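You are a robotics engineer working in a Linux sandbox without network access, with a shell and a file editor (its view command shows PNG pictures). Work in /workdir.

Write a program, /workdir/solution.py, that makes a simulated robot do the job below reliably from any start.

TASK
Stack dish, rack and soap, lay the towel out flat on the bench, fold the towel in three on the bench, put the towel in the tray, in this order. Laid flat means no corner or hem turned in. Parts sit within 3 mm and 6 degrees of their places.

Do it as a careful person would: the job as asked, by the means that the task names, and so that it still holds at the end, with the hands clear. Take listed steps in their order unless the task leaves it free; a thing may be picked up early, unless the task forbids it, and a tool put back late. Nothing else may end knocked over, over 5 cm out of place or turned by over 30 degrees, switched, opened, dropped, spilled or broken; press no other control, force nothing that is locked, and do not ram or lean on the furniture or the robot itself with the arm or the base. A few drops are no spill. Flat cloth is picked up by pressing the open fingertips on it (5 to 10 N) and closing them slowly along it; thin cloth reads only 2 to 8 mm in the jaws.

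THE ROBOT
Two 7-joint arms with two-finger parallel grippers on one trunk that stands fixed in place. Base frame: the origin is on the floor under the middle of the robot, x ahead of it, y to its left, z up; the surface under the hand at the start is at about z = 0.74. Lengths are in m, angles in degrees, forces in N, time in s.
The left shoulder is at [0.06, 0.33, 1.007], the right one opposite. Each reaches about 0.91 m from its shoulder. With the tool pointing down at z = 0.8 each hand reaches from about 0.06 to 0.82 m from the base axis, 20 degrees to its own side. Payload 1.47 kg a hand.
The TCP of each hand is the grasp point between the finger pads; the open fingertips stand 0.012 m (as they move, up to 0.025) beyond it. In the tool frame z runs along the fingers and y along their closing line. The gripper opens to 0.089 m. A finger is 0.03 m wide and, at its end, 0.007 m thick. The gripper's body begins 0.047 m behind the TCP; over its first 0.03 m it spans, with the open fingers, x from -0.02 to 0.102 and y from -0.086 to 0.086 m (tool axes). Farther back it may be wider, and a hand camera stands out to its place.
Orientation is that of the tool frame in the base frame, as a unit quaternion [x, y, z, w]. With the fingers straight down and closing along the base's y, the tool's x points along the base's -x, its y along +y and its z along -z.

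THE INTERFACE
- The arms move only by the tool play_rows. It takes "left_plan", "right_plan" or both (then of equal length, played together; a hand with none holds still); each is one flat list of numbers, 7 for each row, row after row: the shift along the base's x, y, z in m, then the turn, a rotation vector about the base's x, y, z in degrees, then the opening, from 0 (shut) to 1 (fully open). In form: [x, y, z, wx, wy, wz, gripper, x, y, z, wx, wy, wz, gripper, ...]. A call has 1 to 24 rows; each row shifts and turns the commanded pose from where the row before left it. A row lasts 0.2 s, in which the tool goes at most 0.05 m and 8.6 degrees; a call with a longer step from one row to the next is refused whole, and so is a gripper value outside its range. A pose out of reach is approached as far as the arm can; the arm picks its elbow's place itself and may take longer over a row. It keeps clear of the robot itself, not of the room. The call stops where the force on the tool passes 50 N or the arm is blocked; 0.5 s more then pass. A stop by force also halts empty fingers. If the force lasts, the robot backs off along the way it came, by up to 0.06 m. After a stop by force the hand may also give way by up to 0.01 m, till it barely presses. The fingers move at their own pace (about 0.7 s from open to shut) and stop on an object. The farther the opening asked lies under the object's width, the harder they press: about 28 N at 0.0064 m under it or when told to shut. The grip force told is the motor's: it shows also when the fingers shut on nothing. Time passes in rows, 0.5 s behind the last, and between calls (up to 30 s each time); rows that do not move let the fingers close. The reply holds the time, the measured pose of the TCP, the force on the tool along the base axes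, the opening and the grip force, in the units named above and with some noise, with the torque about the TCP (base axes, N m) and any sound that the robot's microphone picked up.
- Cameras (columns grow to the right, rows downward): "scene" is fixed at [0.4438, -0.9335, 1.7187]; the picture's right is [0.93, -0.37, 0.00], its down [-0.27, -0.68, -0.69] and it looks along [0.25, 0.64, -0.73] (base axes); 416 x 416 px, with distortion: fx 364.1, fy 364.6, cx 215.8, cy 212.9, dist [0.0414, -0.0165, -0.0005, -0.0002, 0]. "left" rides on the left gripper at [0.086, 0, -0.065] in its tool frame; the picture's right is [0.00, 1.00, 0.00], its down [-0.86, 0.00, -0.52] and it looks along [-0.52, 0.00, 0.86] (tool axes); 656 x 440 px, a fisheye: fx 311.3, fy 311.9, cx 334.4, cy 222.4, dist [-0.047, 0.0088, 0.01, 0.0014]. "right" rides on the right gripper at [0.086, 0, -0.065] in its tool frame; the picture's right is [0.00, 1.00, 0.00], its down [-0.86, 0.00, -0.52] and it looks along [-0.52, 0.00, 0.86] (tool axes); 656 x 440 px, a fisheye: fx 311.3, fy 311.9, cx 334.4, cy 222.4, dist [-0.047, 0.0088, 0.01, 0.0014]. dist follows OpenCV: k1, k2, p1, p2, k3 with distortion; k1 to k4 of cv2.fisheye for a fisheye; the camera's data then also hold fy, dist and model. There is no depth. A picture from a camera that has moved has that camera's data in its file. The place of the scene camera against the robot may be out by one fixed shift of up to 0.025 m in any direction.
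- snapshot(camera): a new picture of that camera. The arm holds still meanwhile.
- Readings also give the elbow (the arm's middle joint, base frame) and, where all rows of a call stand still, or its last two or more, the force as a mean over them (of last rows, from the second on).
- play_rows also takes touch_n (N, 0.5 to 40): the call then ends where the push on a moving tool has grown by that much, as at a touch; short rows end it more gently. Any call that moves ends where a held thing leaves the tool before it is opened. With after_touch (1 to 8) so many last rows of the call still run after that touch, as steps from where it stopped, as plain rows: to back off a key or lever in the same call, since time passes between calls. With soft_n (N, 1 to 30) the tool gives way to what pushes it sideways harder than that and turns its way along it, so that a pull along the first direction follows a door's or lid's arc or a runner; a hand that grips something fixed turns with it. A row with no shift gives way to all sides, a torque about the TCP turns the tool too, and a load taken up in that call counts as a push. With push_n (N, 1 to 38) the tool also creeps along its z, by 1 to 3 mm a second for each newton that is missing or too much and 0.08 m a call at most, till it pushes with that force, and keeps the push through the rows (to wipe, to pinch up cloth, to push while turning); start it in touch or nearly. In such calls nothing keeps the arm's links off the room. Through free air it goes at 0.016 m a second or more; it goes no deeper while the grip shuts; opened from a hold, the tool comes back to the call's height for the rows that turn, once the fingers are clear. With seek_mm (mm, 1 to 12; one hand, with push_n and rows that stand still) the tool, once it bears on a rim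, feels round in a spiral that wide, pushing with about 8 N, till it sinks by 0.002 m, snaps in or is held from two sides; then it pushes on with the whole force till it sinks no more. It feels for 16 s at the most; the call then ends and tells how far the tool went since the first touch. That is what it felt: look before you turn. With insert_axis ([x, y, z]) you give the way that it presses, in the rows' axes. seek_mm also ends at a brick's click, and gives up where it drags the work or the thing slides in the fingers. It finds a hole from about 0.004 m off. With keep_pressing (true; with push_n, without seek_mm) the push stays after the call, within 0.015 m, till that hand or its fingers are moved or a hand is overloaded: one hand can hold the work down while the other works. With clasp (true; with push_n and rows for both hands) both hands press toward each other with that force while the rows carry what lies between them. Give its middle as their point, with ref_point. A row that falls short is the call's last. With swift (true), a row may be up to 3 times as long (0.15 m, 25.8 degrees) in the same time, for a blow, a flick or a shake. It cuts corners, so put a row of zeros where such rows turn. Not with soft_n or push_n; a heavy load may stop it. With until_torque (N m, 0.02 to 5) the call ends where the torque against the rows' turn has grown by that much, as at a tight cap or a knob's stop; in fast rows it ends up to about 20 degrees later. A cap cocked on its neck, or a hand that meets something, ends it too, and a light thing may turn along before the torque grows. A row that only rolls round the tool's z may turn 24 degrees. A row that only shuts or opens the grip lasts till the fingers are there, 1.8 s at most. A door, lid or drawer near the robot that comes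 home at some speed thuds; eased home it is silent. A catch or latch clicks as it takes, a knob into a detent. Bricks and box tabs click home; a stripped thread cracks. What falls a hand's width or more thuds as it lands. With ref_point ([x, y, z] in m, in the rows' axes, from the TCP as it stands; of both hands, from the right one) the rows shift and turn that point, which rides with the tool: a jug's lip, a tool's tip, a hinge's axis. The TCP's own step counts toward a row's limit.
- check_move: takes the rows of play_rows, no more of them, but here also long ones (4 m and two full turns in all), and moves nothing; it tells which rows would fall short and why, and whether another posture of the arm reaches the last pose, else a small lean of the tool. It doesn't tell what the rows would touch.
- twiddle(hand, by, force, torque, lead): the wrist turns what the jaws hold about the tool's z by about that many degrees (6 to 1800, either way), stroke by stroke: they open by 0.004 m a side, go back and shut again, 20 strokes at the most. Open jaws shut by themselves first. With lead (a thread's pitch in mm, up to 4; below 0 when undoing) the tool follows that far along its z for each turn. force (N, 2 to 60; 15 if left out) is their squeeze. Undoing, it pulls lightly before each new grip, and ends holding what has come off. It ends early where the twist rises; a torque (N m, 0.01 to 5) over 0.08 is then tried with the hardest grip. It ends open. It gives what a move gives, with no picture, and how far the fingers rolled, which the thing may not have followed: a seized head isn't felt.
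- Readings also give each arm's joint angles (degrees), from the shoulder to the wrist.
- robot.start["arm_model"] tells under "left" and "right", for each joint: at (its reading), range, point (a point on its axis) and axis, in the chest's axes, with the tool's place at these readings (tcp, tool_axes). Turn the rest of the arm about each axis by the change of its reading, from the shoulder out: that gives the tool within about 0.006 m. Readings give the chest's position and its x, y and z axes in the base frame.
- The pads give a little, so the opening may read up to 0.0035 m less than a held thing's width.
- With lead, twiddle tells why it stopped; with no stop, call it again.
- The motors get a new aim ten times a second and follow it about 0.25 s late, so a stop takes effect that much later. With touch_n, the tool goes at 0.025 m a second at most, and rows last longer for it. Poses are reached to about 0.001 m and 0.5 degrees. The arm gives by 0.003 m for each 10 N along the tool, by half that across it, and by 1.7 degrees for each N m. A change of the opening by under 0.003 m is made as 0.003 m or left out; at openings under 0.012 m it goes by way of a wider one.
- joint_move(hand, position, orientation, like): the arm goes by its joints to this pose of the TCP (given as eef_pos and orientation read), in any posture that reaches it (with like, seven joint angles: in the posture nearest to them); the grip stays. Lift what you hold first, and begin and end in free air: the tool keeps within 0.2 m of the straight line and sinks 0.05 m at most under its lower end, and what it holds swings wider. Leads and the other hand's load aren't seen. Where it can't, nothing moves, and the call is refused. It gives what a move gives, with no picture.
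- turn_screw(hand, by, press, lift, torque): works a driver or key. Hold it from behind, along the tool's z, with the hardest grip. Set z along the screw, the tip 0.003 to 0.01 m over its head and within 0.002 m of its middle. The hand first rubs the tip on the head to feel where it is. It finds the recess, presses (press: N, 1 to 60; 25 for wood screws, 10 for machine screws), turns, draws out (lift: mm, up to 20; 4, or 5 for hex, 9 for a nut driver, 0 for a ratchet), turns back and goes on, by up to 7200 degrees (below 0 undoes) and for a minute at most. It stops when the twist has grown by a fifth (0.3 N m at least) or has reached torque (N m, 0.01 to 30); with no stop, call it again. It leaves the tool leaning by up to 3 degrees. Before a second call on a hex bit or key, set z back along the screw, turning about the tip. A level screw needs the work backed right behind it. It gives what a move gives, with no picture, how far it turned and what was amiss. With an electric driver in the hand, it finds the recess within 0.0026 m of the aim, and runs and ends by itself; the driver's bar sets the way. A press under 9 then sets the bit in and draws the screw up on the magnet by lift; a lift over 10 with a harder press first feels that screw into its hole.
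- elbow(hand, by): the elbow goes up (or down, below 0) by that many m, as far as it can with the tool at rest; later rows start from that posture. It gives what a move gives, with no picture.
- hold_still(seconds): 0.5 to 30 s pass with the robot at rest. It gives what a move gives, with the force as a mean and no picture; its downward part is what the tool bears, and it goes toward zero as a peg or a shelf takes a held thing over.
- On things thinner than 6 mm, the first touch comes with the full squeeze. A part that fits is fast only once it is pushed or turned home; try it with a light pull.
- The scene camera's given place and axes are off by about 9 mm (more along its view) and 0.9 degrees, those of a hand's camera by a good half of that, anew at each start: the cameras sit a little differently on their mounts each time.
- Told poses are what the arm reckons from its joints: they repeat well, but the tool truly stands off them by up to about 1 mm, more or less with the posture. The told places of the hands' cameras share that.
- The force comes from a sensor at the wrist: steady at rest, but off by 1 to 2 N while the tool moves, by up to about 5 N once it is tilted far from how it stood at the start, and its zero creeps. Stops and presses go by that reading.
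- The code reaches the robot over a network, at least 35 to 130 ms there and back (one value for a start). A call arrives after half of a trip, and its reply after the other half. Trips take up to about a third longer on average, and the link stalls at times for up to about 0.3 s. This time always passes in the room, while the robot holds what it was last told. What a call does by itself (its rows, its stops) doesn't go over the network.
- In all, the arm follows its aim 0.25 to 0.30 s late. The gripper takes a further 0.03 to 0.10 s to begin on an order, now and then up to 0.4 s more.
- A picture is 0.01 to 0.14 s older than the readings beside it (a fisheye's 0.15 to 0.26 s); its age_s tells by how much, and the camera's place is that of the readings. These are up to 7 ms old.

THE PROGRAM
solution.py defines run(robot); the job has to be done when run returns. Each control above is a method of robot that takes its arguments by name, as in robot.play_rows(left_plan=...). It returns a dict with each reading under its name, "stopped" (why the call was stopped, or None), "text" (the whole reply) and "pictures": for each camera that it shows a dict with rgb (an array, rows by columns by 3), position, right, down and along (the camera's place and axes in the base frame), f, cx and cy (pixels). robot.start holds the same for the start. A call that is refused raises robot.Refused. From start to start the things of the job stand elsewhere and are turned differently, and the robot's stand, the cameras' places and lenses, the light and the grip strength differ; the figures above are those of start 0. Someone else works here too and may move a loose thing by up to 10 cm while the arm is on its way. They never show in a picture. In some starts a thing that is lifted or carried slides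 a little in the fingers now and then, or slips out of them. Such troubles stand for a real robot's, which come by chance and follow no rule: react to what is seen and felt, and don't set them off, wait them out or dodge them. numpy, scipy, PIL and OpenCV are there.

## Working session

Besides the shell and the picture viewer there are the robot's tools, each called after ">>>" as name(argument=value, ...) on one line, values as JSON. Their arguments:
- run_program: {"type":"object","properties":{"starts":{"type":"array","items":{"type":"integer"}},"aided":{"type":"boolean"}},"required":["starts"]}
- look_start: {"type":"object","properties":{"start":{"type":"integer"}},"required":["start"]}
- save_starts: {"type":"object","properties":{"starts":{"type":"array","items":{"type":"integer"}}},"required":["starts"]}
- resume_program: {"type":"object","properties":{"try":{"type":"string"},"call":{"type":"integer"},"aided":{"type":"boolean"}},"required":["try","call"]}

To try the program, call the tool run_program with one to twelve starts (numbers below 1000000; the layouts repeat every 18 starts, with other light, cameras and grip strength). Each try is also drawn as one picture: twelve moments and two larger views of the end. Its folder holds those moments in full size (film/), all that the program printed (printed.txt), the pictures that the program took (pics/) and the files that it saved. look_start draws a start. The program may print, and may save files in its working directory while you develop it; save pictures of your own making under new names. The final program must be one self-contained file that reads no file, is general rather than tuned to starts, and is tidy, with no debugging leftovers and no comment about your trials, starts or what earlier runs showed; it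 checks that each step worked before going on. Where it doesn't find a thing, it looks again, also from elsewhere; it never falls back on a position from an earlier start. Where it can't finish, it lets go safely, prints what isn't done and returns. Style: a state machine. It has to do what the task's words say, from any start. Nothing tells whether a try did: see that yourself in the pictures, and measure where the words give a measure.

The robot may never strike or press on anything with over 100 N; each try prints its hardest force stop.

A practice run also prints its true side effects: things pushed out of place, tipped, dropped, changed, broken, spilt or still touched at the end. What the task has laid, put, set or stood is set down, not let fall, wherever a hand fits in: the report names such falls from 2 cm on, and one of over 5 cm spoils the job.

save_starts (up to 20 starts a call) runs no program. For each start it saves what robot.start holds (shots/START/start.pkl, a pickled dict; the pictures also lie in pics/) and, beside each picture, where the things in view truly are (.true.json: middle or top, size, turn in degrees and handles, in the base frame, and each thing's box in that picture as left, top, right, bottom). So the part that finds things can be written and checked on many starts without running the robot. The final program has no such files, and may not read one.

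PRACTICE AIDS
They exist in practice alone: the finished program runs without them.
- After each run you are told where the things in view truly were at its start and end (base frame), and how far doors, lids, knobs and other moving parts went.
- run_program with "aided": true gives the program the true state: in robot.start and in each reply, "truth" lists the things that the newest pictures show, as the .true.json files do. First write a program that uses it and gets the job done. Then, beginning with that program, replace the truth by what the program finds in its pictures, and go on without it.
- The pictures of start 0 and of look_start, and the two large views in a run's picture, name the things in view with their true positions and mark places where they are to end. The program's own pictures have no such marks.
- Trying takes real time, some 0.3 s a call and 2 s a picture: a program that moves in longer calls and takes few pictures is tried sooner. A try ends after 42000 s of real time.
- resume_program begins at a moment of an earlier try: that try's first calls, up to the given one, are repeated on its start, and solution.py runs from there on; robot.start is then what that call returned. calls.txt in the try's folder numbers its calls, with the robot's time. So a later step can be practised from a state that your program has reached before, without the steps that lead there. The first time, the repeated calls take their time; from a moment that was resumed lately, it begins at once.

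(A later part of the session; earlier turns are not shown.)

>>> run_program(starts=[19,21,25,31,33,34,35,38,39,45,48,53], aided=true)

```text
start 19: the program ran to its end; ended at 587 s after 267 calls; force stops 0; side effects: none; picture: runs/029_start19/film.png
truly, at the start (base frame, m): white soap dish middle [0.473, 0.37, 0.763], turned -91.0 degrees; slatted soap rack middle [0.371, 0.372, 0.762], turned -89.0 degrees; green soap middle [0.273, 0.317, 0.765], turned -173.0 degrees; towel middle [0.47, 0.044, 0.764], its own corners [[0.491, -0.057, 0.743], [0.532, 0.046, 0.743], [0.497, 0.182, 0.743], [0.455, -0.027, 0.8]], 22% lying open; bench top [0.637, 0.022, 0.74], turned -87.0 degrees; tray inside top [0.487, -0.32, 0.745], turned -95.0 degrees; small black work board middle [0.383, 0.371, 0.746], turned -91.0 degrees; tray middle [0.487, -0.32, 0.754], turned -95.0 degrees
truly, at the end (base frame, m): white soap dish middle [0.473, 0.37, 0.763], turned -91.0 degrees; slatted soap rack middle [0.473, 0.369, 0.768], turned -91.0 degrees; green soap middle [0.472, 0.369, 0.789], turned -91.0 degrees; towel middle [0.502, -0.306, 0.756], its own corners [[0.629, -0.394, 0.76], [0.342, -0.332, 0.764], [0.367, -0.227, 0.77], [0.65, -0.3, 0.77]], 33% lying open; bench top [0.637, 0.022, 0.74], turned -87.0 degrees; tray inside top [0.487, -0.32, 0.745], turned -95.0 degrees; small black work board middle [0.383, 0.371, 0.746], turned -91.0 degrees; tray middle [0.487, -0.32, 0.754], turned -95.0 degrees

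start 21: the program ran to its end; ended at 224 s after 139 calls; force stops 0; side effects: none; picture: runs/029_start21/film.png
truly, at the start (base frame, m): white soap dish middle [0.394, 0.759, 0.763], turned -102.0 degrees; slatted soap rack middle [0.3, 0.663, 0.762], turned -66.0 degrees; green soap middle [0.214, 0.61, 0.765], turned 109.0 degrees; towel middle [0.562, 0.38, 0.765], its own corners [[0.591, 0.294, 0.743], [0.626, 0.394, 0.743], [0.591, 0.499, 0.743], [0.537, 0.304, 0.786]], 20% lying open; bench top [0.689, 0.444, 0.74], turned -59.0 degrees; tray inside top [0.718, 0.084, 0.745], turned -71.0 degrees; tray middle [0.718, 0.084, 0.754], turned -71.0 degrees; small black work board middle [0.311, 0.667, 0.746], turned -68.0 degrees
truly, at the end (base frame, m): white soap dish middle [0.398, 0.72, 0.763], turned -68.0 degrees; slatted soap rack middle [0.272, 0.652, 0.762], turned -66.0 degrees; green soap middle [0.214, 0.61, 0.765], turned 109.0 degrees; towel middle [0.562, 0.38, 0.765], its own corners [[0.591, 0.294, 0.743], [0.626, 0.394, 0.743], [0.591, 0.499, 0.743], [0.537, 0.304, 0.786]], 20% lying open; bench top [0.689, 0.444, 0.74], turned -59.0 degrees; tray inside top [0.718, 0.084, 0.745], turned -71.0 degrees; small black work board middle [0.311, 0.667, 0.746], turned -68.0 degrees

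start 25: the program ran to its end; ended at 428 s after 198 calls; force stops 0; side effects: none; picture: runs/029_start25/film.png
truly, at the start (base frame, m): white soap dish middle [0.575, 0.317, 0.763], turned 42.0 degrees; slatted soap rack middle [0.359, 0.312, 0.756], turned 63.0 degrees; green soap middle [0.36, 0.203, 0.765], turned -12.0 degrees; towel middle [0.511, -0.093, 0.765], its own corners [[0.526, -0.189, 0.743], [0.572, -0.091, 0.743], [0.552, 0.028, 0.743], [0.51, -0.167, 0.802]], 21% lying open; bench top [0.657, -0.114, 0.74], turned -93.0 degrees; tray inside top [0.482, -0.408, 0.745], turned -89.0 degrees; small black work board middle [0.46, 0.246, 0.746], turned -83.0 degrees; tray middle [0.482, -0.408, 0.754], turned -89.0 degrees
truly, at the end (base frame, m): white soap dish middle [0.538, 0.286, 0.763], turned 8.0 degrees; slatted soap rack middle [0.539, 0.285, 0.768], turned 8.0 degrees; green soap middle [0.538, 0.285, 0.789], turned 8.0 degrees; towel middle [0.485, -0.419, 0.755], its own corners [[0.335, -0.374, 0.765], [0.626, -0.343, 0.76], [0.627, -0.448, 0.768], [0.346, -0.48, 0.77]], 32% lying open; bench top [0.657, -0.114, 0.74], turned -93.0 degrees; tray inside top [0.482, -0.408, 0.745], turned -89.0 degrees; small black work board middle [0.46, 0.246, 0.746], turned -83.0 degrees; tray middle [0.482, -0.408, 0.754], turned -89.0 degrees

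start 31: the program ran to its end; ended at 427 s after 211 calls; force stops 0; side effects: none; picture: runs/029_start31/film.png
truly, at the start (base frame, m): white soap dish middle [0.587, 0.408, 0.763], turned 95.0 degrees; slatted soap rack middle [0.459, 0.256, 0.756], turned -82.0 degrees; green soap middle [0.374, 0.354, 0.765], turned 42.0 degrees; towel middle [0.551, 0.037, 0.767], its own corners [[0.547, -0.051, 0.743], [0.617, 0.029, 0.744], [0.614, 0.137, 0.743], [0.525, -0.043, 0.791]], 20% lying open; bench top [0.719, 0.005, 0.74], turned -84.0 degrees; tray inside top [0.596, -0.314, 0.745], turned -89.0 degrees; small black work board middle [0.46, 0.338, 0.746], turned -84.0 degrees; tray middle [0.596, -0.314, 0.754], turned -89.0 degrees
truly, at the end (base frame, m): white soap dish middle [0.558, 0.368, 0.763], turned 97.0 degrees; slatted soap rack middle [0.559, 0.368, 0.768], turned -83.0 degrees; green soap middle [0.56, 0.368, 0.789], turned 97.0 degrees; towel middle [0.609, -0.305, 0.755], its own corners [[0.745, -0.379, 0.763], [0.453, -0.348, 0.761], [0.465, -0.241, 0.757], [0.754, -0.271, 0.771]], 34% lying open; bench top [0.719, 0.005, 0.74], turned -84.0 degrees; tray inside top [0.596, -0.314, 0.745], turned -89.0 degrees; small black work board middle [0.461, 0.339, 0.746], turned -84.0 degrees; tray middle [0.596, -0.314, 0.754], turned -89.0 degrees

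start 33: the program ran to its end; ended at 545 s after 252 calls; force stops 0; side effects: none; picture: runs/029_start33/film.png
truly, at the start (base frame, m): white soap dish middle [0.614, 0.096, 0.763], turned -144.0 degrees; slatted soap rack middle [0.488, 0.168, 0.756], turned 77.0 degrees; green soap middle [0.388, 0.192, 0.765], turned 67.0 degrees; towel middle [0.45, -0.067, 0.767], its own corners [[0.429, -0.155, 0.743], [0.51, -0.088, 0.743], [0.531, 0.025, 0.743], [0.418, -0.137, 0.796]], 20% lying open; bench top [0.655, -0.194, 0.74], turned -99.0 degrees; tray inside top [0.443, -0.53, 0.745], turned -103.0 degrees; small black work board middle [0.522, 0.202, 0.746], turned -107.0 degrees
truly, at the end (base frame, m): white soap dish middle [0.613, 0.189, 0.763], turned -107.0 degrees; slatted soap rack middle [0.614, 0.189, 0.768], turned 73.0 degrees; green soap middle [0.613, 0.189, 0.789], turned 73.0 degrees; towel middle [0.457, -0.518, 0.755], its own corners [[0.569, -0.621, 0.761], [0.299, -0.514, 0.76], [0.336, -0.415, 0.759], [0.601, -0.531, 0.767]], 34% lying open; bench top [0.655, -0.194, 0.74], turned -99.0 degrees; tray inside top [0.443, -0.53, 0.745], turned -103.0 degrees; small black work board middle [0.522, 0.202, 0.746], turned -107.0 degrees; tray middle [0.443, -0.53, 0.754], turned -103.0 degrees

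start 34: the program ran to its end; ended at 480 s after 228 calls; force stops 0; side effects: none; picture: runs/029_start34/film.png
truly, at the start (base frame, m): white soap dish middle [0.553, 0.39, 0.763], turned -33.0 degrees; slatted soap rack middle [0.451, 0.29, 0.762], turned 99.0 degrees; green soap middle [0.353, 0.304, 0.765], turned -44.0 degrees; towel middle [0.457, 0.017, 0.765], its own corners [[0.46, -0.077, 0.743], [0.519, 0.008, 0.743], [0.506, 0.13, 0.743], [0.421, -0.049, 0.786]], 20% lying open; bench top [0.667, -0.029, 0.74], turned -91.0 degrees; tray inside top [0.475, -0.307, 0.745], turned -99.0 degrees; small black work board middle [0.455, 0.308, 0.746], turned -74.0 degrees; tray middle [0.475, -0.307, 0.754], turned -99.0 degrees
truly, at the end (base frame, m): white soap dish middle [0.548, 0.349, 0.763], turned -74.0 degrees; slatted soap rack middle [0.549, 0.35, 0.768], turned 106.0 degrees; green soap middle [0.548, 0.35, 0.789], turned -74.0 degrees; towel middle [0.495, -0.311, 0.756], its own corners [[0.643, -0.296, 0.769], [0.373, -0.243, 0.766], [0.339, -0.343, 0.767], [0.627, -0.399, 0.77]], 33% lying open; bench top [0.667, -0.029, 0.74], turned -91.0 degrees; tray inside top [0.475, -0.307, 0.745], turned -99.0 degrees; small black work board middle [0.455, 0.308, 0.746], turned -74.0 degrees; tray middle [0.475, -0.307, 0.754], turned -99.0 degrees

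start 35: the program ran to its end; ended at 457 s after 222 calls; force stops 0; side effects: none; picture: runs/029_start35/film.png
truly, at the start (base frame, m): white soap dish middle [0.546, 0.438, 0.763], turned -106.0 degrees; slatted soap rack middle [0.419, 0.416, 0.756], turned -82.0 degrees; green soap middle [0.352, 0.256, 0.762], turned -104.0 degrees; towel middle [0.47, -0.041, 0.766], its own corners [[0.483, -0.135, 0.743], [0.53, -0.038, 0.743], [0.51, 0.083, 0.743], [0.44, -0.132, 0.776]], 20% lying open; bench top [0.684, 0.023, 0.74], turned -81.0 degrees; tray inside top [0.552, -0.337, 0.745], turned -89.0 degrees; small black work board middle [0.449, 0.358, 0.746], turned -82.0 degrees
truly, at the end (base frame, m): white soap dish middle [0.535, 0.384, 0.763], turned -82.0 degrees; slatted soap rack middle [0.535, 0.384, 0.768], turned -81.0 degrees; green soap middle [0.535, 0.384, 0.789], turned -82.0 degrees; towel middle [0.563, -0.321, 0.756], its own corners [[0.701, -0.395, 0.762], [0.413, -0.368, 0.765], [0.425, -0.261, 0.77], [0.71, -0.291, 0.77]], 32% lying open; bench top [0.684, 0.023, 0.74], turned -81.0 degrees; tray inside top [0.552, -0.337, 0.745], turned -89.0 degrees; small black work board middle [0.449, 0.358, 0.746], turned -82.0 degrees; tray middle [0.552, -0.337, 0.754], turned -89.0 degrees

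start 38: the program ran to its end; ended at 432 s after 207 calls; force stops 0; side effects: none; picture: runs/029_start38/film.png
truly, at the start (base frame, m): white soap dish middle [0.583, 0.5, 0.762], turned -2.0 degrees; slatted soap rack middle [0.602, 0.347, 0.756], turned 103.0 degrees; green soap middle [0.411, 0.318, 0.765], turned 172.0 degrees; towel middle [0.575, 0.139, 0.767], its own corners [[0.577, 0.049, 0.743], [0.642, 0.133, 0.743], [0.635, 0.26, 0.743], [0.564, 0.068, 0.788]], 20% lying open; bench top [0.749, 0.095, 0.74], turned -78.0 degrees; tray inside top [0.637, -0.241, 0.745], turned -76.0 degrees; small black work board middle [0.462, 0.394, 0.746], turned -78.0 degrees; tray middle [0.637, -0.241, 0.754], turned -76.0 degrees
truly, at the end (base frame, m): white soap dish middle [0.458, 0.423, 0.763], turned 12.0 degrees; slatted soap rack middle [0.458, 0.423, 0.768], turned 13.0 degrees; green soap middle [0.458, 0.422, 0.789], turned -167.0 degrees; towel middle [0.648, -0.244, 0.755], its own corners [[0.519, -0.337, 0.755], [0.792, -0.242, 0.767], [0.765, -0.142, 0.756], [0.488, -0.233, 0.765]], 33% lying open; bench top [0.749, 0.095, 0.74], turned -78.0 degrees; tray inside top [0.637, -0.241, 0.745], turned -76.0 degrees; small black work board middle [0.462, 0.394, 0.746], turned -78.0 degrees; tray middle [0.637, -0.241, 0.754], turned -76.0 degrees

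start 39: the program ran to its end; ended at 537 s after 265 calls; force stops 0; side effects: none; picture: runs/029_start39/film.png
truly, at the start (base frame, m): white soap dish middle [0.394, 0.759, 0.763], turned -102.0 degrees; slatted soap rack middle [0.3, 0.663, 0.762], turned -66.0 degrees; green soap middle [0.214, 0.61, 0.765], turned 109.0 degrees; towel middle [0.562, 0.381, 0.765], its own corners [[0.591, 0.295, 0.743], [0.626, 0.394, 0.743], [0.591, 0.499, 0.743], [0.537, 0.304, 0.786]], 20% lying open; bench top [0.689, 0.444, 0.74], turned -59.0 degrees; tray inside top [0.718, 0.084, 0.745], turned -71.0 degrees; small black work board middle [0.311, 0.667, 0.746], turned -68.0 degrees
truly, at the end (base frame, m): white soap dish middle [0.396, 0.719, 0.763], turned -68.0 degrees; slatted soap rack middle [0.396, 0.719, 0.768], turned -68.0 degrees; green soap middle [0.396, 0.718, 0.789], turned 112.0 degrees; towel middle [0.707, 0.068, 0.755], its own corners [[0.551, 0.102, 0.766], [0.844, 0.144, 0.771], [0.856, 0.037, 0.77], [0.571, -0.008, 0.754]], 33% lying open; bench top [0.689, 0.444, 0.74], turned -59.0 degrees; tray inside top [0.718, 0.084, 0.745], turned -71.0 degrees; small black work board middle [0.311, 0.667, 0.746], turned -68.0 degrees

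start 45: the program ran to its end; ended at 677 s after 333 calls; force stops 0; side effects: none; picture: runs/029_start45/film.png
truly, at the start (base frame, m): white soap dish middle [0.559, 0.327, 0.763], turned 97.0 degrees; slatted soap rack middle [0.438, 0.323, 0.756], turned 87.0 degrees; green soap middle [0.396, 0.213, 0.765], turned 157.0 degrees; towel middle [0.546, -0.005, 0.766], its own corners [[0.549, -0.098, 0.743], [0.607, -0.01, 0.743], [0.591, 0.107, 0.743], [0.545, -0.06, 0.799]], 19% lying open; bench top [0.686, -0.065, 0.74], turned -86.0 degrees; tray inside top [0.53, -0.371, 0.745], turned -103.0 degrees; small black work board middle [0.444, 0.281, 0.746], turned -86.0 degrees
truly, at the end (base frame, m): white soap dish middle [0.542, 0.288, 0.763], turned 94.0 degrees; slatted soap rack middle [0.542, 0.288, 0.768], turned 94.0 degrees; green soap middle [0.543, 0.288, 0.789], turned 94.0 degrees; towel middle [0.537, -0.377, 0.756], its own corners [[0.683, -0.369, 0.769], [0.41, -0.287, 0.756], [0.381, -0.406, 0.772], [0.666, -0.471, 0.77]], 33% lying open; bench top [0.686, -0.065, 0.74], turned -86.0 degrees; tray inside top [0.53, -0.371, 0.745], turned -103.0 degrees; small black work board middle [0.444, 0.281, 0.746], turned -86.0 degrees; tray middle [0.53, -0.371, 0.754], turned -103.0 degrees

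start 48: the program ran to its end; ended at 629 s after 291 calls; force stops 0; side effects: none; picture: runs/029_start48/film.png
truly, at the start (base frame, m): white soap dish middle [0.602, 0.281, 0.762], turned 72.0 degrees; slatted soap rack middle [0.443, 0.323, 0.762], turned -78.0 degrees; green soap middle [0.348, 0.292, 0.765], turned -103.0 degrees; towel middle [0.433, -0.014, 0.766], its own corners [[0.418, -0.109, 0.743], [0.492, -0.032, 0.744], [0.506, 0.105, 0.743], [0.411, -0.082, 0.798]], 20% lying open; bench top [0.638, -0.116, 0.74], turned -96.0 degrees; tray inside top [0.452, -0.358, 0.745], turned -103.0 degrees; small black work board middle [0.451, 0.275, 0.746], turned -99.0 degrees; tray middle [0.452, -0.358, 0.754], turned -103.0 degrees
truly, at the end (base frame, m): white soap dish middle [0.552, 0.275, 0.763], turned 81.0 degrees; slatted soap rack middle [0.552, 0.274, 0.768], turned -99.0 degrees; green soap middle [0.552, 0.274, 0.789], turned -99.0 degrees; towel middle [0.445, -0.356, 0.756], its own corners [[0.591, -0.35, 0.766], [0.32, -0.288, 0.766], [0.286, -0.382, 0.766], [0.568, -0.452, 0.767]], 32% lying open; bench top [0.638, -0.116, 0.74], turned -96.0 degrees; tray inside top [0.452, -0.358, 0.745], turned -103.0 degrees; small black work board middle [0.451, 0.275, 0.746], turned -99.0 degrees; tray middle [0.452, -0.358, 0.754], turned -103.0 degrees

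start 53: the program ran to its end; ended at 409 s after 205 calls; force stops 0; side effects: none; picture: runs/029_start53/film.png
truly, at the start (base frame, m): white soap dish middle [0.546, 0.438, 0.763], turned -106.0 degrees; slatted soap rack middle [0.419, 0.417, 0.756], turned -82.0 degrees; green soap middle [0.352, 0.256, 0.762], turned -104.0 degrees; towel middle [0.47, -0.041, 0.766], its own corners [[0.483, -0.134, 0.743], [0.53, -0.038, 0.743], [0.51, 0.084, 0.743], [0.44, -0.132, 0.776]], 20% lying open; bench top [0.684, 0.023, 0.74], turned -81.0 degrees; tray inside top [0.553, -0.336, 0.745], turned -89.0 degrees; small black work board middle [0.449, 0.358, 0.746], turned -82.0 degrees; tray middle [0.553, -0.336, 0.754], turned -89.0 degrees
truly, at the end (base frame, m): white soap dish middle [0.534, 0.385, 0.763], turned -82.0 degrees; slatted soap rack middle [0.534, 0.385, 0.768], turned -81.0 degrees; green soap middle [0.534, 0.384, 0.789], turned -82.0 degrees; towel middle [0.578, -0.321, 0.756], its own corners [[0.706, -0.405, 0.758], [0.425, -0.363, 0.755], [0.436, -0.268, 0.77], [0.724, -0.304, 0.765]], 33% lying open; bench top [0.684, 0.023, 0.74], turned -81.0 degrees; tray inside top [0.553, -0.336, 0.745], turned -89.0 degrees; small black work board middle [0.449, 0.358, 0.746], turned -82.0 degrees; tray middle [0.553, -0.336, 0.754], turned -89.0 degrees
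```

```bash
cd /workdir; python3 dev/rep.py 029 21; cat runs/029_start21/printed.txt | head -60; wc -l src/*.py
```

```text
21(3) D R [#31 the rack has been moved] find R [#34 the left arm finds no way] find R [#36 the left arm finds no way] find R [#38 the left arm finds no way] find R [#40 the left arm finds no way] find R [#52 the left arm finds no way] find R [#54 the left arm finds no way] find R [#56 the left arm finds no way] find R [#58 the left arm finds no way] find R [#60 the left arm finds no way] find R [#62 the left arm finds no way] find R [#72 the left arm finds no way] find R [#74 the left arm finds no way] find R [#76 the left arm finds no way] find R [#78 the left arm finds no way] find R [#80 the left arm finds no way] find R [#82 the left arm finds no way] find R [#93 the left arm finds no way] find R [#95 the left arm finds no way] find R [#97 the left arm finds no way] find R [#99 the left arm finds no way] find R [#101 the left arm finds no way] find R [#103 the left arm finds no way] find R [#115 the left arm finds no way] find R [#117 the left arm finds no way] find R [#119 the left arm finds no way] find R [#121 the left arm finds no way] find R [#123 the left arm finds no way] find R [#125 the left arm finds no way] find R [#135 the left arm finds no way] find R [#137 the left arm finds no way] Not done: stack dish, rack and soap; lay the towel out t224
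   447 src/a_motion.py
   158 src/b_vision.py
   240 src/c_parts.py
    44 src/d_eyes.py
   341 src/e_stack.py
   181 src/f_cloth.py
   295 src/g_open.py
   156 src/h_fold.py
   218 src/j_job.py
  2080 total
```

```bash
cd /workdir && cat src/e_stack.py
```

```text
# ---------------------------------------------------------------- stacking

GRIP_DEPTH = {"dish": 0.011, "rack": 0.008, "soap": 0.015}
RACK_SEAT = DISH_FLOOR + (SIZES["rack"][2] - SIZES["dish"][2]) / 2
SIGHT_NOISE = {"rack": (0.0026, 0.003, 2.5, 6.0), "soap": (0.001, 0.003, 1.5, 5.0)}
SEATED = {"rack": (0.003, 0.004, 4.0, 5.5), "soap": (0.0018, 0.005, 3.5, 6.0)}
SOAP_SEAT = RACK_SEAT + (SIZES["rack"][2] + SIZES["soap"][2]) / 2


def grasps(part):
    """Ways to take a part, as (cost, TCP, tool axes, opening before, width held)."""
    long, short, up = part.axes.T
    top = part.p + part.size[2] / 2 * up
    holds = []
    if part.kind == "dish":
        for side, shift in itertools.product((1, -1), (0.0, 0.02, -0.02)):
            wall = top + side * (part.size[1] - DISH_WALL) / 2 * short + shift * long
            holds += [(20 * abs(shift) + cost, wall, long, DISH_WALL, room, 0.0) for room, cost in ((0.01, 0), (0.005, 0.5))]
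    else:
        width = part.size[1] if part.kind == "soap" else 2 * SLATS[-1] + SLAT_WIDTH
        pitches = (0.0, 18.0, -18.0) if part.kind == "soap" else (0.0,)
        for shift, (room, cost), pitch in itertools.product((0.0, 0.012, -0.012), ((0.008, 0), (0.004, 0.5)), pitches):
            holds.append((60 * abs(shift) + cost + abs(pitch) / 20, top + shift * long, long, width, room, pitch))
        if part.kind == "soap":
            holds.append((2.0, top, short, part.size[0], 0.006, 0.0))
    for (cost, point, edge, width, room, pitch), sign, shallow in itertools.product(holds, (1, -1), (0.0, 0.003)):
        closing = np.cross(-up, sign * edge)
        axes = Rotation.from_rotvec(pitch * closing, degrees=True).as_matrix() @ np.c_[sign * edge, closing, -up]
        tcp = point - (GRIP_DEPTH[part.kind] - shallow) * up - tip_reach(width) * axes[:, 2]
        yield cost + 1000 * shallow, tcp, axes, min(width + 2 * room, FULL_OPENING), width


def finger_room(tcp, axes, opening, obstacles):
    """The gap between the open fingers and those obstacles, given as (patch, top), that reach up to them."""
    gap = 0.05
    for side in (1, -1):
        tip = tcp + axes @ [0.0, side * (opening / 2 + 0.005), 0.022]
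        finger = Patch(tip, bearing(axes[:, 0]), (0.032, 0.012))
        gap = min([gap] + [finger.gap_to(patch) for patch, top in obstacles if top > tip[2] - 0.003])
    return gap


def obstacle(part):
    return part.patch, part.p[2] + np.abs(part.axes[2]) @ part.size / 2


def carried(tool, part, goal):
    """The tool's pose that brings a held part to the goal."""
    turn = goal.axes @ part.axes.T
    return Pose.from_axes(goal.p + turn @ (tool.p - part.p), turn @ tool.axes, tool.yaw + wrap(goal.yaw - part.yaw))


def riding(part, before, after):
    """Where a held part is after the tool has moved."""
    turn = after.axes @ before.axes.T
    return Part(part.kind, after.p + turn @ (part.p - before.p), turn @ part.axes, held=True)


def offset(part, goal):
    """How far a part is from its goal: level distance, height, turn and tilt."""
    tilt = np.degrees(length(part.axes[:, 2] - goal.axes[:, 2]))
    return np.array([length((part.p - goal.p)[:2]), abs(part.p[2] - goal.p[2]), abs(wrap(part.yaw - goal.yaw, 180)), tilt])


class Stacker:
    """Finds, takes and sets down the dish, the rack and the soap with one hand."""

    def __init__(self, rig, eyes, hand, board):
        self.rig, self.eyes, self.hand, self.board = rig, eyes, hand, board
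        self.parts = {}
        self.held = self.width = None
        self.rack_offset = np.zeros(3)

    def survey(self, twist=0.0):
        """Looks at the parts from all round, which also tells how the camera sits on its mount."""
        rig, middle, views, mount = self.rig, self.board.middle, [], np.zeros(6)
        out = heading(rig.arm[self.hand].azimuth(middle))
        for ahead, height, turn, lean in ((-0.07, 0.29, 125, 15), (0.0, 0.38, 85, 22), (0.10, 0.29, 20, 28), (0.02, 0.28, -55, 5)):
            views.append(self.eyes.look_over(self.hand, middle + ahead * out, height, SIDE[self.hand] * (turn - twist), lean))
            views[-1].mount = mount
        found = [[(view, find_part(view, kind, rig.bench, middle, 0.28)) for view in views] for kind in SIZES]
        sightings = list(filter(None, ([(view, part) for view, part in seen if part] for seen in found)))
        if len(sightings) < 2:
            raise Trouble("the parts are not in sight")
        parts = calibrate(views, sightings, mount)
        if max(part.support for part in parts) < 0.88 or (np.abs(mount) > 5.5 * MOUNT_SPREAD).any():
            raise Trouble("the pictures of the parts do not agree")
        self.eyes.mount[self.hand] = mount
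        self.parts = {part.kind: part for part in parts if part.support > 0.6}
        self.board = find_board(views[1:3], rig.bench) or self.board

    def search(self, kind):
        """Finds a part anew, from one place after another."""
        last = self.parts[kind].p[:2] if kind in self.parts else self.board.middle
        bench = self.rig.bench
        for target, height, turn in ((last, 0.27, 70), (self.board.middle, 0.38, 85), (last, 0.33, 0),
                                     (bench.place([-0.2, 0.1 * SIDE[self.hand]]), 0.4, 85)):
            view = self.eyes.look_over(self.hand, target, height, SIDE[self.hand] * turn, 22)
            part = find_part(view, kind, bench, target, height * 0.7)
            if part:
                self.parts[kind] = part
                return part
        raise Trouble(f"the {kind} is not to be found")

    def recheck(self, view, kind):
        """The part's pose in a new picture, or None."""
        known = self.parts[kind]
        part = fit_parts([view], [known], (5, 3, 2), rest=self.parts.values())[0]
        if part.support < 0.75:
            found = find_part(view, kind, self.rig.bench, known.p, 0.17, known.p[2] + 0.008)
            part = max(part, found or part, key=lambda p: p.support)
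        if part.support < 0.6:
            return None
        self.parts[kind] = part.facing(known.yaw)
        return self.parts[kind]

    def relocate(self):
        """Finds all three parts again."""
        view = self.eyes.look_over(self.hand, self.board.middle, 0.33, SIDE[self.hand] * 85, 22)
        for kind in [kind for kind in SIZES if kind not in self.parts or not self.recheck(view, kind)]:
            self.search(kind)
        self.board = find_board([view], self.rig.bench) or self.board

    def obstacles(self, kind):
        return [obstacle(part) for part in self.parts.values() if part.kind != kind] + [(self.board, BOARD_Z)]

    def site_cost(self, dish):
        """How ill a level dish would stand here, or None if it cannot."""
        bench, board, patch = self.rig.bench, self.board, dish.patch
        others = [part for part in self.parts.values() if part.kind != "dish"]
        gap = min([0.03] + [patch.gap_to(part.patch) for part in others])
        reach = length(patch.middle - self.rig.arm[self.hand].shoulder[:2])
        if gap < 0.007 or not 0.29 < reach < 0.68 or bench.gap(patch.corners()).max() > -0.02:
            return None
        if dish.p[2] > BOARD_Z + 0.003 and board.gap(patch.middle) < -0.026:
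            cost = 40 * np.maximum(board.gap(patch.corners()), 0.0).max()
        elif dish.p[2] < BOARD_Z + 0.003 and board.gap_to(patch) > 0.008:
            cost = 2.0
        else:
            return None
        for part in others:
            if not any(finger_room(tcp, axes, opening, [obstacle(dish)]) > 0.005
                       for _, tcp, axes, opening, _ in grasps(part)):
                return None
        inward = SIDE[self.hand] * (bench.local(board.middle)[1] - bench.local(patch.corners())[:, 1]).max()
        to_wall = bench.size[1] / 2 - abs(bench.local(patch.middle)[1])
        return cost + 40 * (0.03 - gap) + 30 * max(inward - 0.06, 0.0) + 40 * max(0.2 - to_wall, 0.0) + 8 * max(0.36 - reach, 0.0)

    def dish_site(self):
        """Where the dish should go to stand firm and out of the towel's way; None if it stands well."""
        dish, sites = self.parts["dish"], []
        spots = [(u, v, BOARD_Z) for u in np.arange(-0.1, 0.101, 0.01) for v in (-0.045, -0.03, -0.015, 0.0, 0.015, 0.03, 0.045)]
        spots += [(u, v, BENCH_Z) for u in (-0.22, -0.2, 0.2, 0.22) for v in (-0.04, 0.0, 0.04)]
        for (u, v, z), turn in itertools.product(spots, (0, 90)):
            yaw = dish.yaw + wrap(self.board.angle + turn - dish.yaw, 180)
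            site = Part("dish", at(self.board.place([u, v]), z + dish.size[2] / 2), turn_z(yaw))
            cost = self.site_cost(site)
            if cost is not None:
                sites.append((cost + abs(yaw - dish.yaw) / 300 + length(site.p - dish.p), site))
        here = self.site_cost(dish) if dish.tilt < 3 else None
        if not sites and here is None:
            raise Trouble("there is no room for the dish")
        cost, site = min(sites, key=lambda pair: pair[0], default=(np.inf, None))
        return None if here is not None and here < cost + 0.5 else site

    def seat(self, kind):
        """The place of the rack in the dish, or of the soap on the rack."""
        dish = self.parts["dish"]
        local = [0.0, 0.0, RACK_SEAT] if kind == "rack" else self.rack_offset / 2 + [0.0, 0.0, SOAP_SEAT]
        return Part(kind, dish.place(local), dish.axes)

    def plans(self, part, goal):
        """Paths that take the part to the goal, the easiest first, each with its grasp."""
        arm, found = self.rig.arm[self.hand], []
        goals = [goal.facing(part.yaw)] if part.kind == "dish" else [goal, goal.reversed()]
        for (cost, tcp, axes, opening, width), end in itertools.product(grasps(part), goals):
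            room = finger_room(tcp, axes, opening, self.obstacles(part.kind))
            grasp = Pose.from_axes(tcp, axes, arm.azimuth(tcp))
            drop = carried(grasp, part, end)
            if part.kind == "dish":
                room = min(room, finger_room(drop.p, drop.axes, opening, self.obstacles(part.kind)))
            if room > 0.002:
                cost += abs(drop.yaw - grasp.yaw) / 200 + 100 * max(0.006 - room, 0.0)
                cost += sum(abs(SIDE[self.hand] * (p.yaw - arm.azimuth(p.p)) - 20) for p in (grasp, drop)) / 300
                path = [grasp.backed(0.06), grasp, grasp.raised(0.04), drop.raised(0.04), drop, drop.raised(0.06)]
                found.append((cost, path, opening, width, end.yaw))
        return [plan[1:] for plan in sorted(found, key=lambda plan: plan[0])]

    def take(self, kind, goal):
        """Takes a part, once two looks agree on where it lies. Gives the yaw that it is to end with."""
        rig, hand = self.rig, self.hand
        for _ in range(5):
            part = self.parts[kind]
            path, opening, width, end_yaw = rig.pick(hand, self.plans(part, goal))
            self.eyes.rise(hand, path[0].p[2])
            rig.go(hand, path[0], path[1:], grip=1.0, settle=2)
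            seen = self.recheck(self.eyes.look(hand), kind)
            if seen is None:
                self.search(kind)
            elif (offset(seen, part) < (0.004, 0.004, 4, 5)).all():
                break
        else:
            raise Trouble(f"the {kind} does not lie still")
        grasp = carried(path[1], part, seen)
        rig.follow({hand: grasp.backed(0.028)}, step=0.015, grips={hand: opening / FULL_OPENING}, settle=1)
        again = self.recheck(self.eyes.look(hand), kind)
        if again is None or offset(again, seen)[0] > 0.003:
            raise Trouble(f"the {kind} has been moved")
        if rig.follow({hand: grasp}, step=0.004, touch_n=6):
            raise Trouble(f"the fingers met something at the {kind}")
        rig.set_grip({hand: max(width - 0.009, 0.0) / FULL_OPENING}, rows=3)
        if abs(rig.opening(hand) - width) > 0.004:
            raise Trouble(f"the {kind} is not in the fingers")
        tool, closing = rig.pose(hand), grasp.axes[:, 1]
        centred = riding(seen, grasp, tool.moved_to(grasp.p + closing * ((tool.p - grasp.p) @ closing)))
        self.held, self.width = (centred, tool), width
        return end_yaw

    def load(self):
        """The held part as it should be now."""
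        return riding(*self.held, self.rig.pose(self.hand))

    def carry(self, goal, over=False):
        """Moves the held part to the goal; with `over`, just above everything that stands on the way."""
        rig, tool, part = self.rig, self.rig.pose(self.hand), self.load()
        path = [carried(tool, part, goal)]
        if over:
            clear = max(top for _, top in self.obstacles(part.kind)) + 0.009
            path = [pose.raised(max(clear - 2 * p.p[2] + obstacle(p)[1], 0.004))
                    for pose, p in ((tool, part), (path[0], goal))] + path
        rig.follow({self.hand: path}, step=0.02, turn=6.0, gentle=over, settle=2)
        rig.home_in(self.hand, path[-1])
        if rig.opening(self.hand) < self.width - 0.005:
            raise Trouble(f"the {part.kind} has slipped out")

    def sight(self):
        """Looks at the held part over the dish; tells whether it lies in the fingers as it was thought to."""
        view, part, dish = self.eyes.look(self.hand), self.load(), self.parts["dish"]
        seen = fit_parts([view], [part], (14, 9, 6, 4, 2))[0]
        if seen.support < 0.5:
            raise Trouble(f"the {part.kind} does not show in the fingers")
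        under = fit_parts([view], [dish], (8, 5, 3, 2), heights={"dish": dish.p[2]}, rest=[seen])[0]
        if under.support < 0.4 or offset(under, dish)[0] > 0.0035:
            raise Trouble("the dish has been moved")
        slid = offset(seen, part) > SIGHT_NOISE[part.kind]
        if slid.any():
            self.held = Part(part.kind, seen.p, (seen if slid[2:].any() else part).axes, held=True), self.rig.pose(self.hand)
        return not slid.any()

    def lower(self, goal):
        """Lowers the held part to the goal or till it bears; tells by how much it stays short."""
        rig = self.rig
        end = carried(rig.pose(self.hand), self.load(), goal)
        rig.follow({self.hand: end}, step=0.002, touch_n=3)
        return rig.pose(self.hand).p[2] - end.p[2]

    def let_go(self):
        rig, part = self.rig, self.load()
        rig.set_grip({self.hand: min((self.width + 0.013) / FULL_OPENING, 1.0)}, rows=4)
        self.parts[part.kind], self.held = Part(part.kind, part.p, part.axes), None
        rig.follow({self.hand: rig.pose(self.hand).raised(0.06)}, step=0.012, gentle=True)

    def put_back(self):
        """After trouble: sets what is still held down where it came from."""
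        if self.held and self.rig.opening(self.hand) > self.width - 0.005:
            source = self.parts[self.held[0].kind].facing(self.held[0].yaw)
            self.carry(source.raised(0.012), over=True)
            self.lower(source.raised(-0.004))
        if self.held:
            self.let_go()

    def set_dish(self):
        """Stands the dish where it is firm, if it is not there."""
        site = self.dish_site()
        if site is not None:
            site = site.facing(self.take("dish", site))
            self.carry(site.raised(0.01), over=True)
            if self.lower(site.raised(-0.003)) > 0.008:
                raise Trouble("something is under the dish")
            self.let_go()

    def stack(self, kind):
        """Puts the rack in the dish or the soap on the rack."""
        rig, hand = self.rig, self.hand
        goal = self.seat(kind).facing(self.take(kind, self.seat(kind)))
        hover, stop = (0.021, GRIP_DEPTH["rack"] - 0.003) if kind == "rack" else (0.009, -0.002)
        self.carry(goal.raised(hover), over=True)
        for _ in range(8):
            if self.sight():
                free = rig.wrench(hand)
                if self.lower(goal.raised(stop)) < 0.0055:
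                    self.let_go()
                    return
                goal = goal.nudged(np.r_[self.off_the_rim(free), 0.0, 0.0, 0.0])
                rig.follow({hand: rig.pose(hand).raised(0.006)})
            self.carry(goal.raised(hover))
        raise Trouble(f"the {kind} does not go into its place")

    def off_the_rim(self, free):
        """A small shift away from the side on which the held part bears, as the wrist feels it."""
        self.rig.play({self.hand: [np.r_[np.zeros(6), self.rig.grip[self.hand]]] * 4}, push_n=3, keep_pressing=True)
        part, (force, torque) = self.load(), self.rig.wrench(self.hand) - free
        bears_at = self.rig.pose(self.hand).p + np.cross(force, torque) / max(force @ force, 1.0)
        share = ((bears_at - part.p) @ part.axes)[:2] / (part.size[:2] / 2)
        return -0.0013 * part.axes[:, :2] @ np.clip(share * np.abs(share), -1.0, 1.0)

    def near_seat(self, kind, within):
        return offset(self.parts[kind], self.seat(kind))[0] < within

    def inspect(self, top, leeway=1.0):
        """Looks at the stack from above; tells whether its top part sits as it should."""
        rig, hand = self.rig, self.hand
        upper = list(SIZES)[1:list(SIZES).index(top) + 1]
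        for _ in range(2):
            dish = self.parts["dish"]
            turn = rig.easy_yaw(hand, dish.p, dish.yaw, 90.0, 60 * SIDE[hand]) - rig.arm[hand].azimuth(dish.p)
            view = self.eyes.look_over(hand, dish.p, 0.21, turn, 20)
            fitted = fit_parts([view], [dish] + [self.seat(kind) for kind in upper], (8, 5, 3, 2))
            if fitted[0].support > 0.7:
                break
            self.search("dish")
        else:
            raise Trouble("the dish does not show clearly")
        dish, part = fitted[0], fitted[-1]
        self.parts["dish"] = dish
        if top == "dish":
            return dish.tilt < 4
        if top == "rack":
            self.rack_offset = np.clip((part.p - dish.p) @ dish.axes, -0.0013, 0.0013) * [1, 1, 0]
        self.parts.update({kind: self.seat(kind) for kind in upper})
        return part.support > 0.55 and (offset(part, self.seat(top)) < leeway * np.array(SEATED[top])).all()

    def see_seated(self, kind):
        """Stacks the rack or the soap unless it already sits in its place, and sees that it does."""
        if self.near_seat(kind, 0.008) and (self.inspect(kind) or self.inspect(kind)):
            return
        self.stack(kind)
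        if not self.inspect(kind):
            raise Trouble(f"the {kind} does not sit in its place")
```

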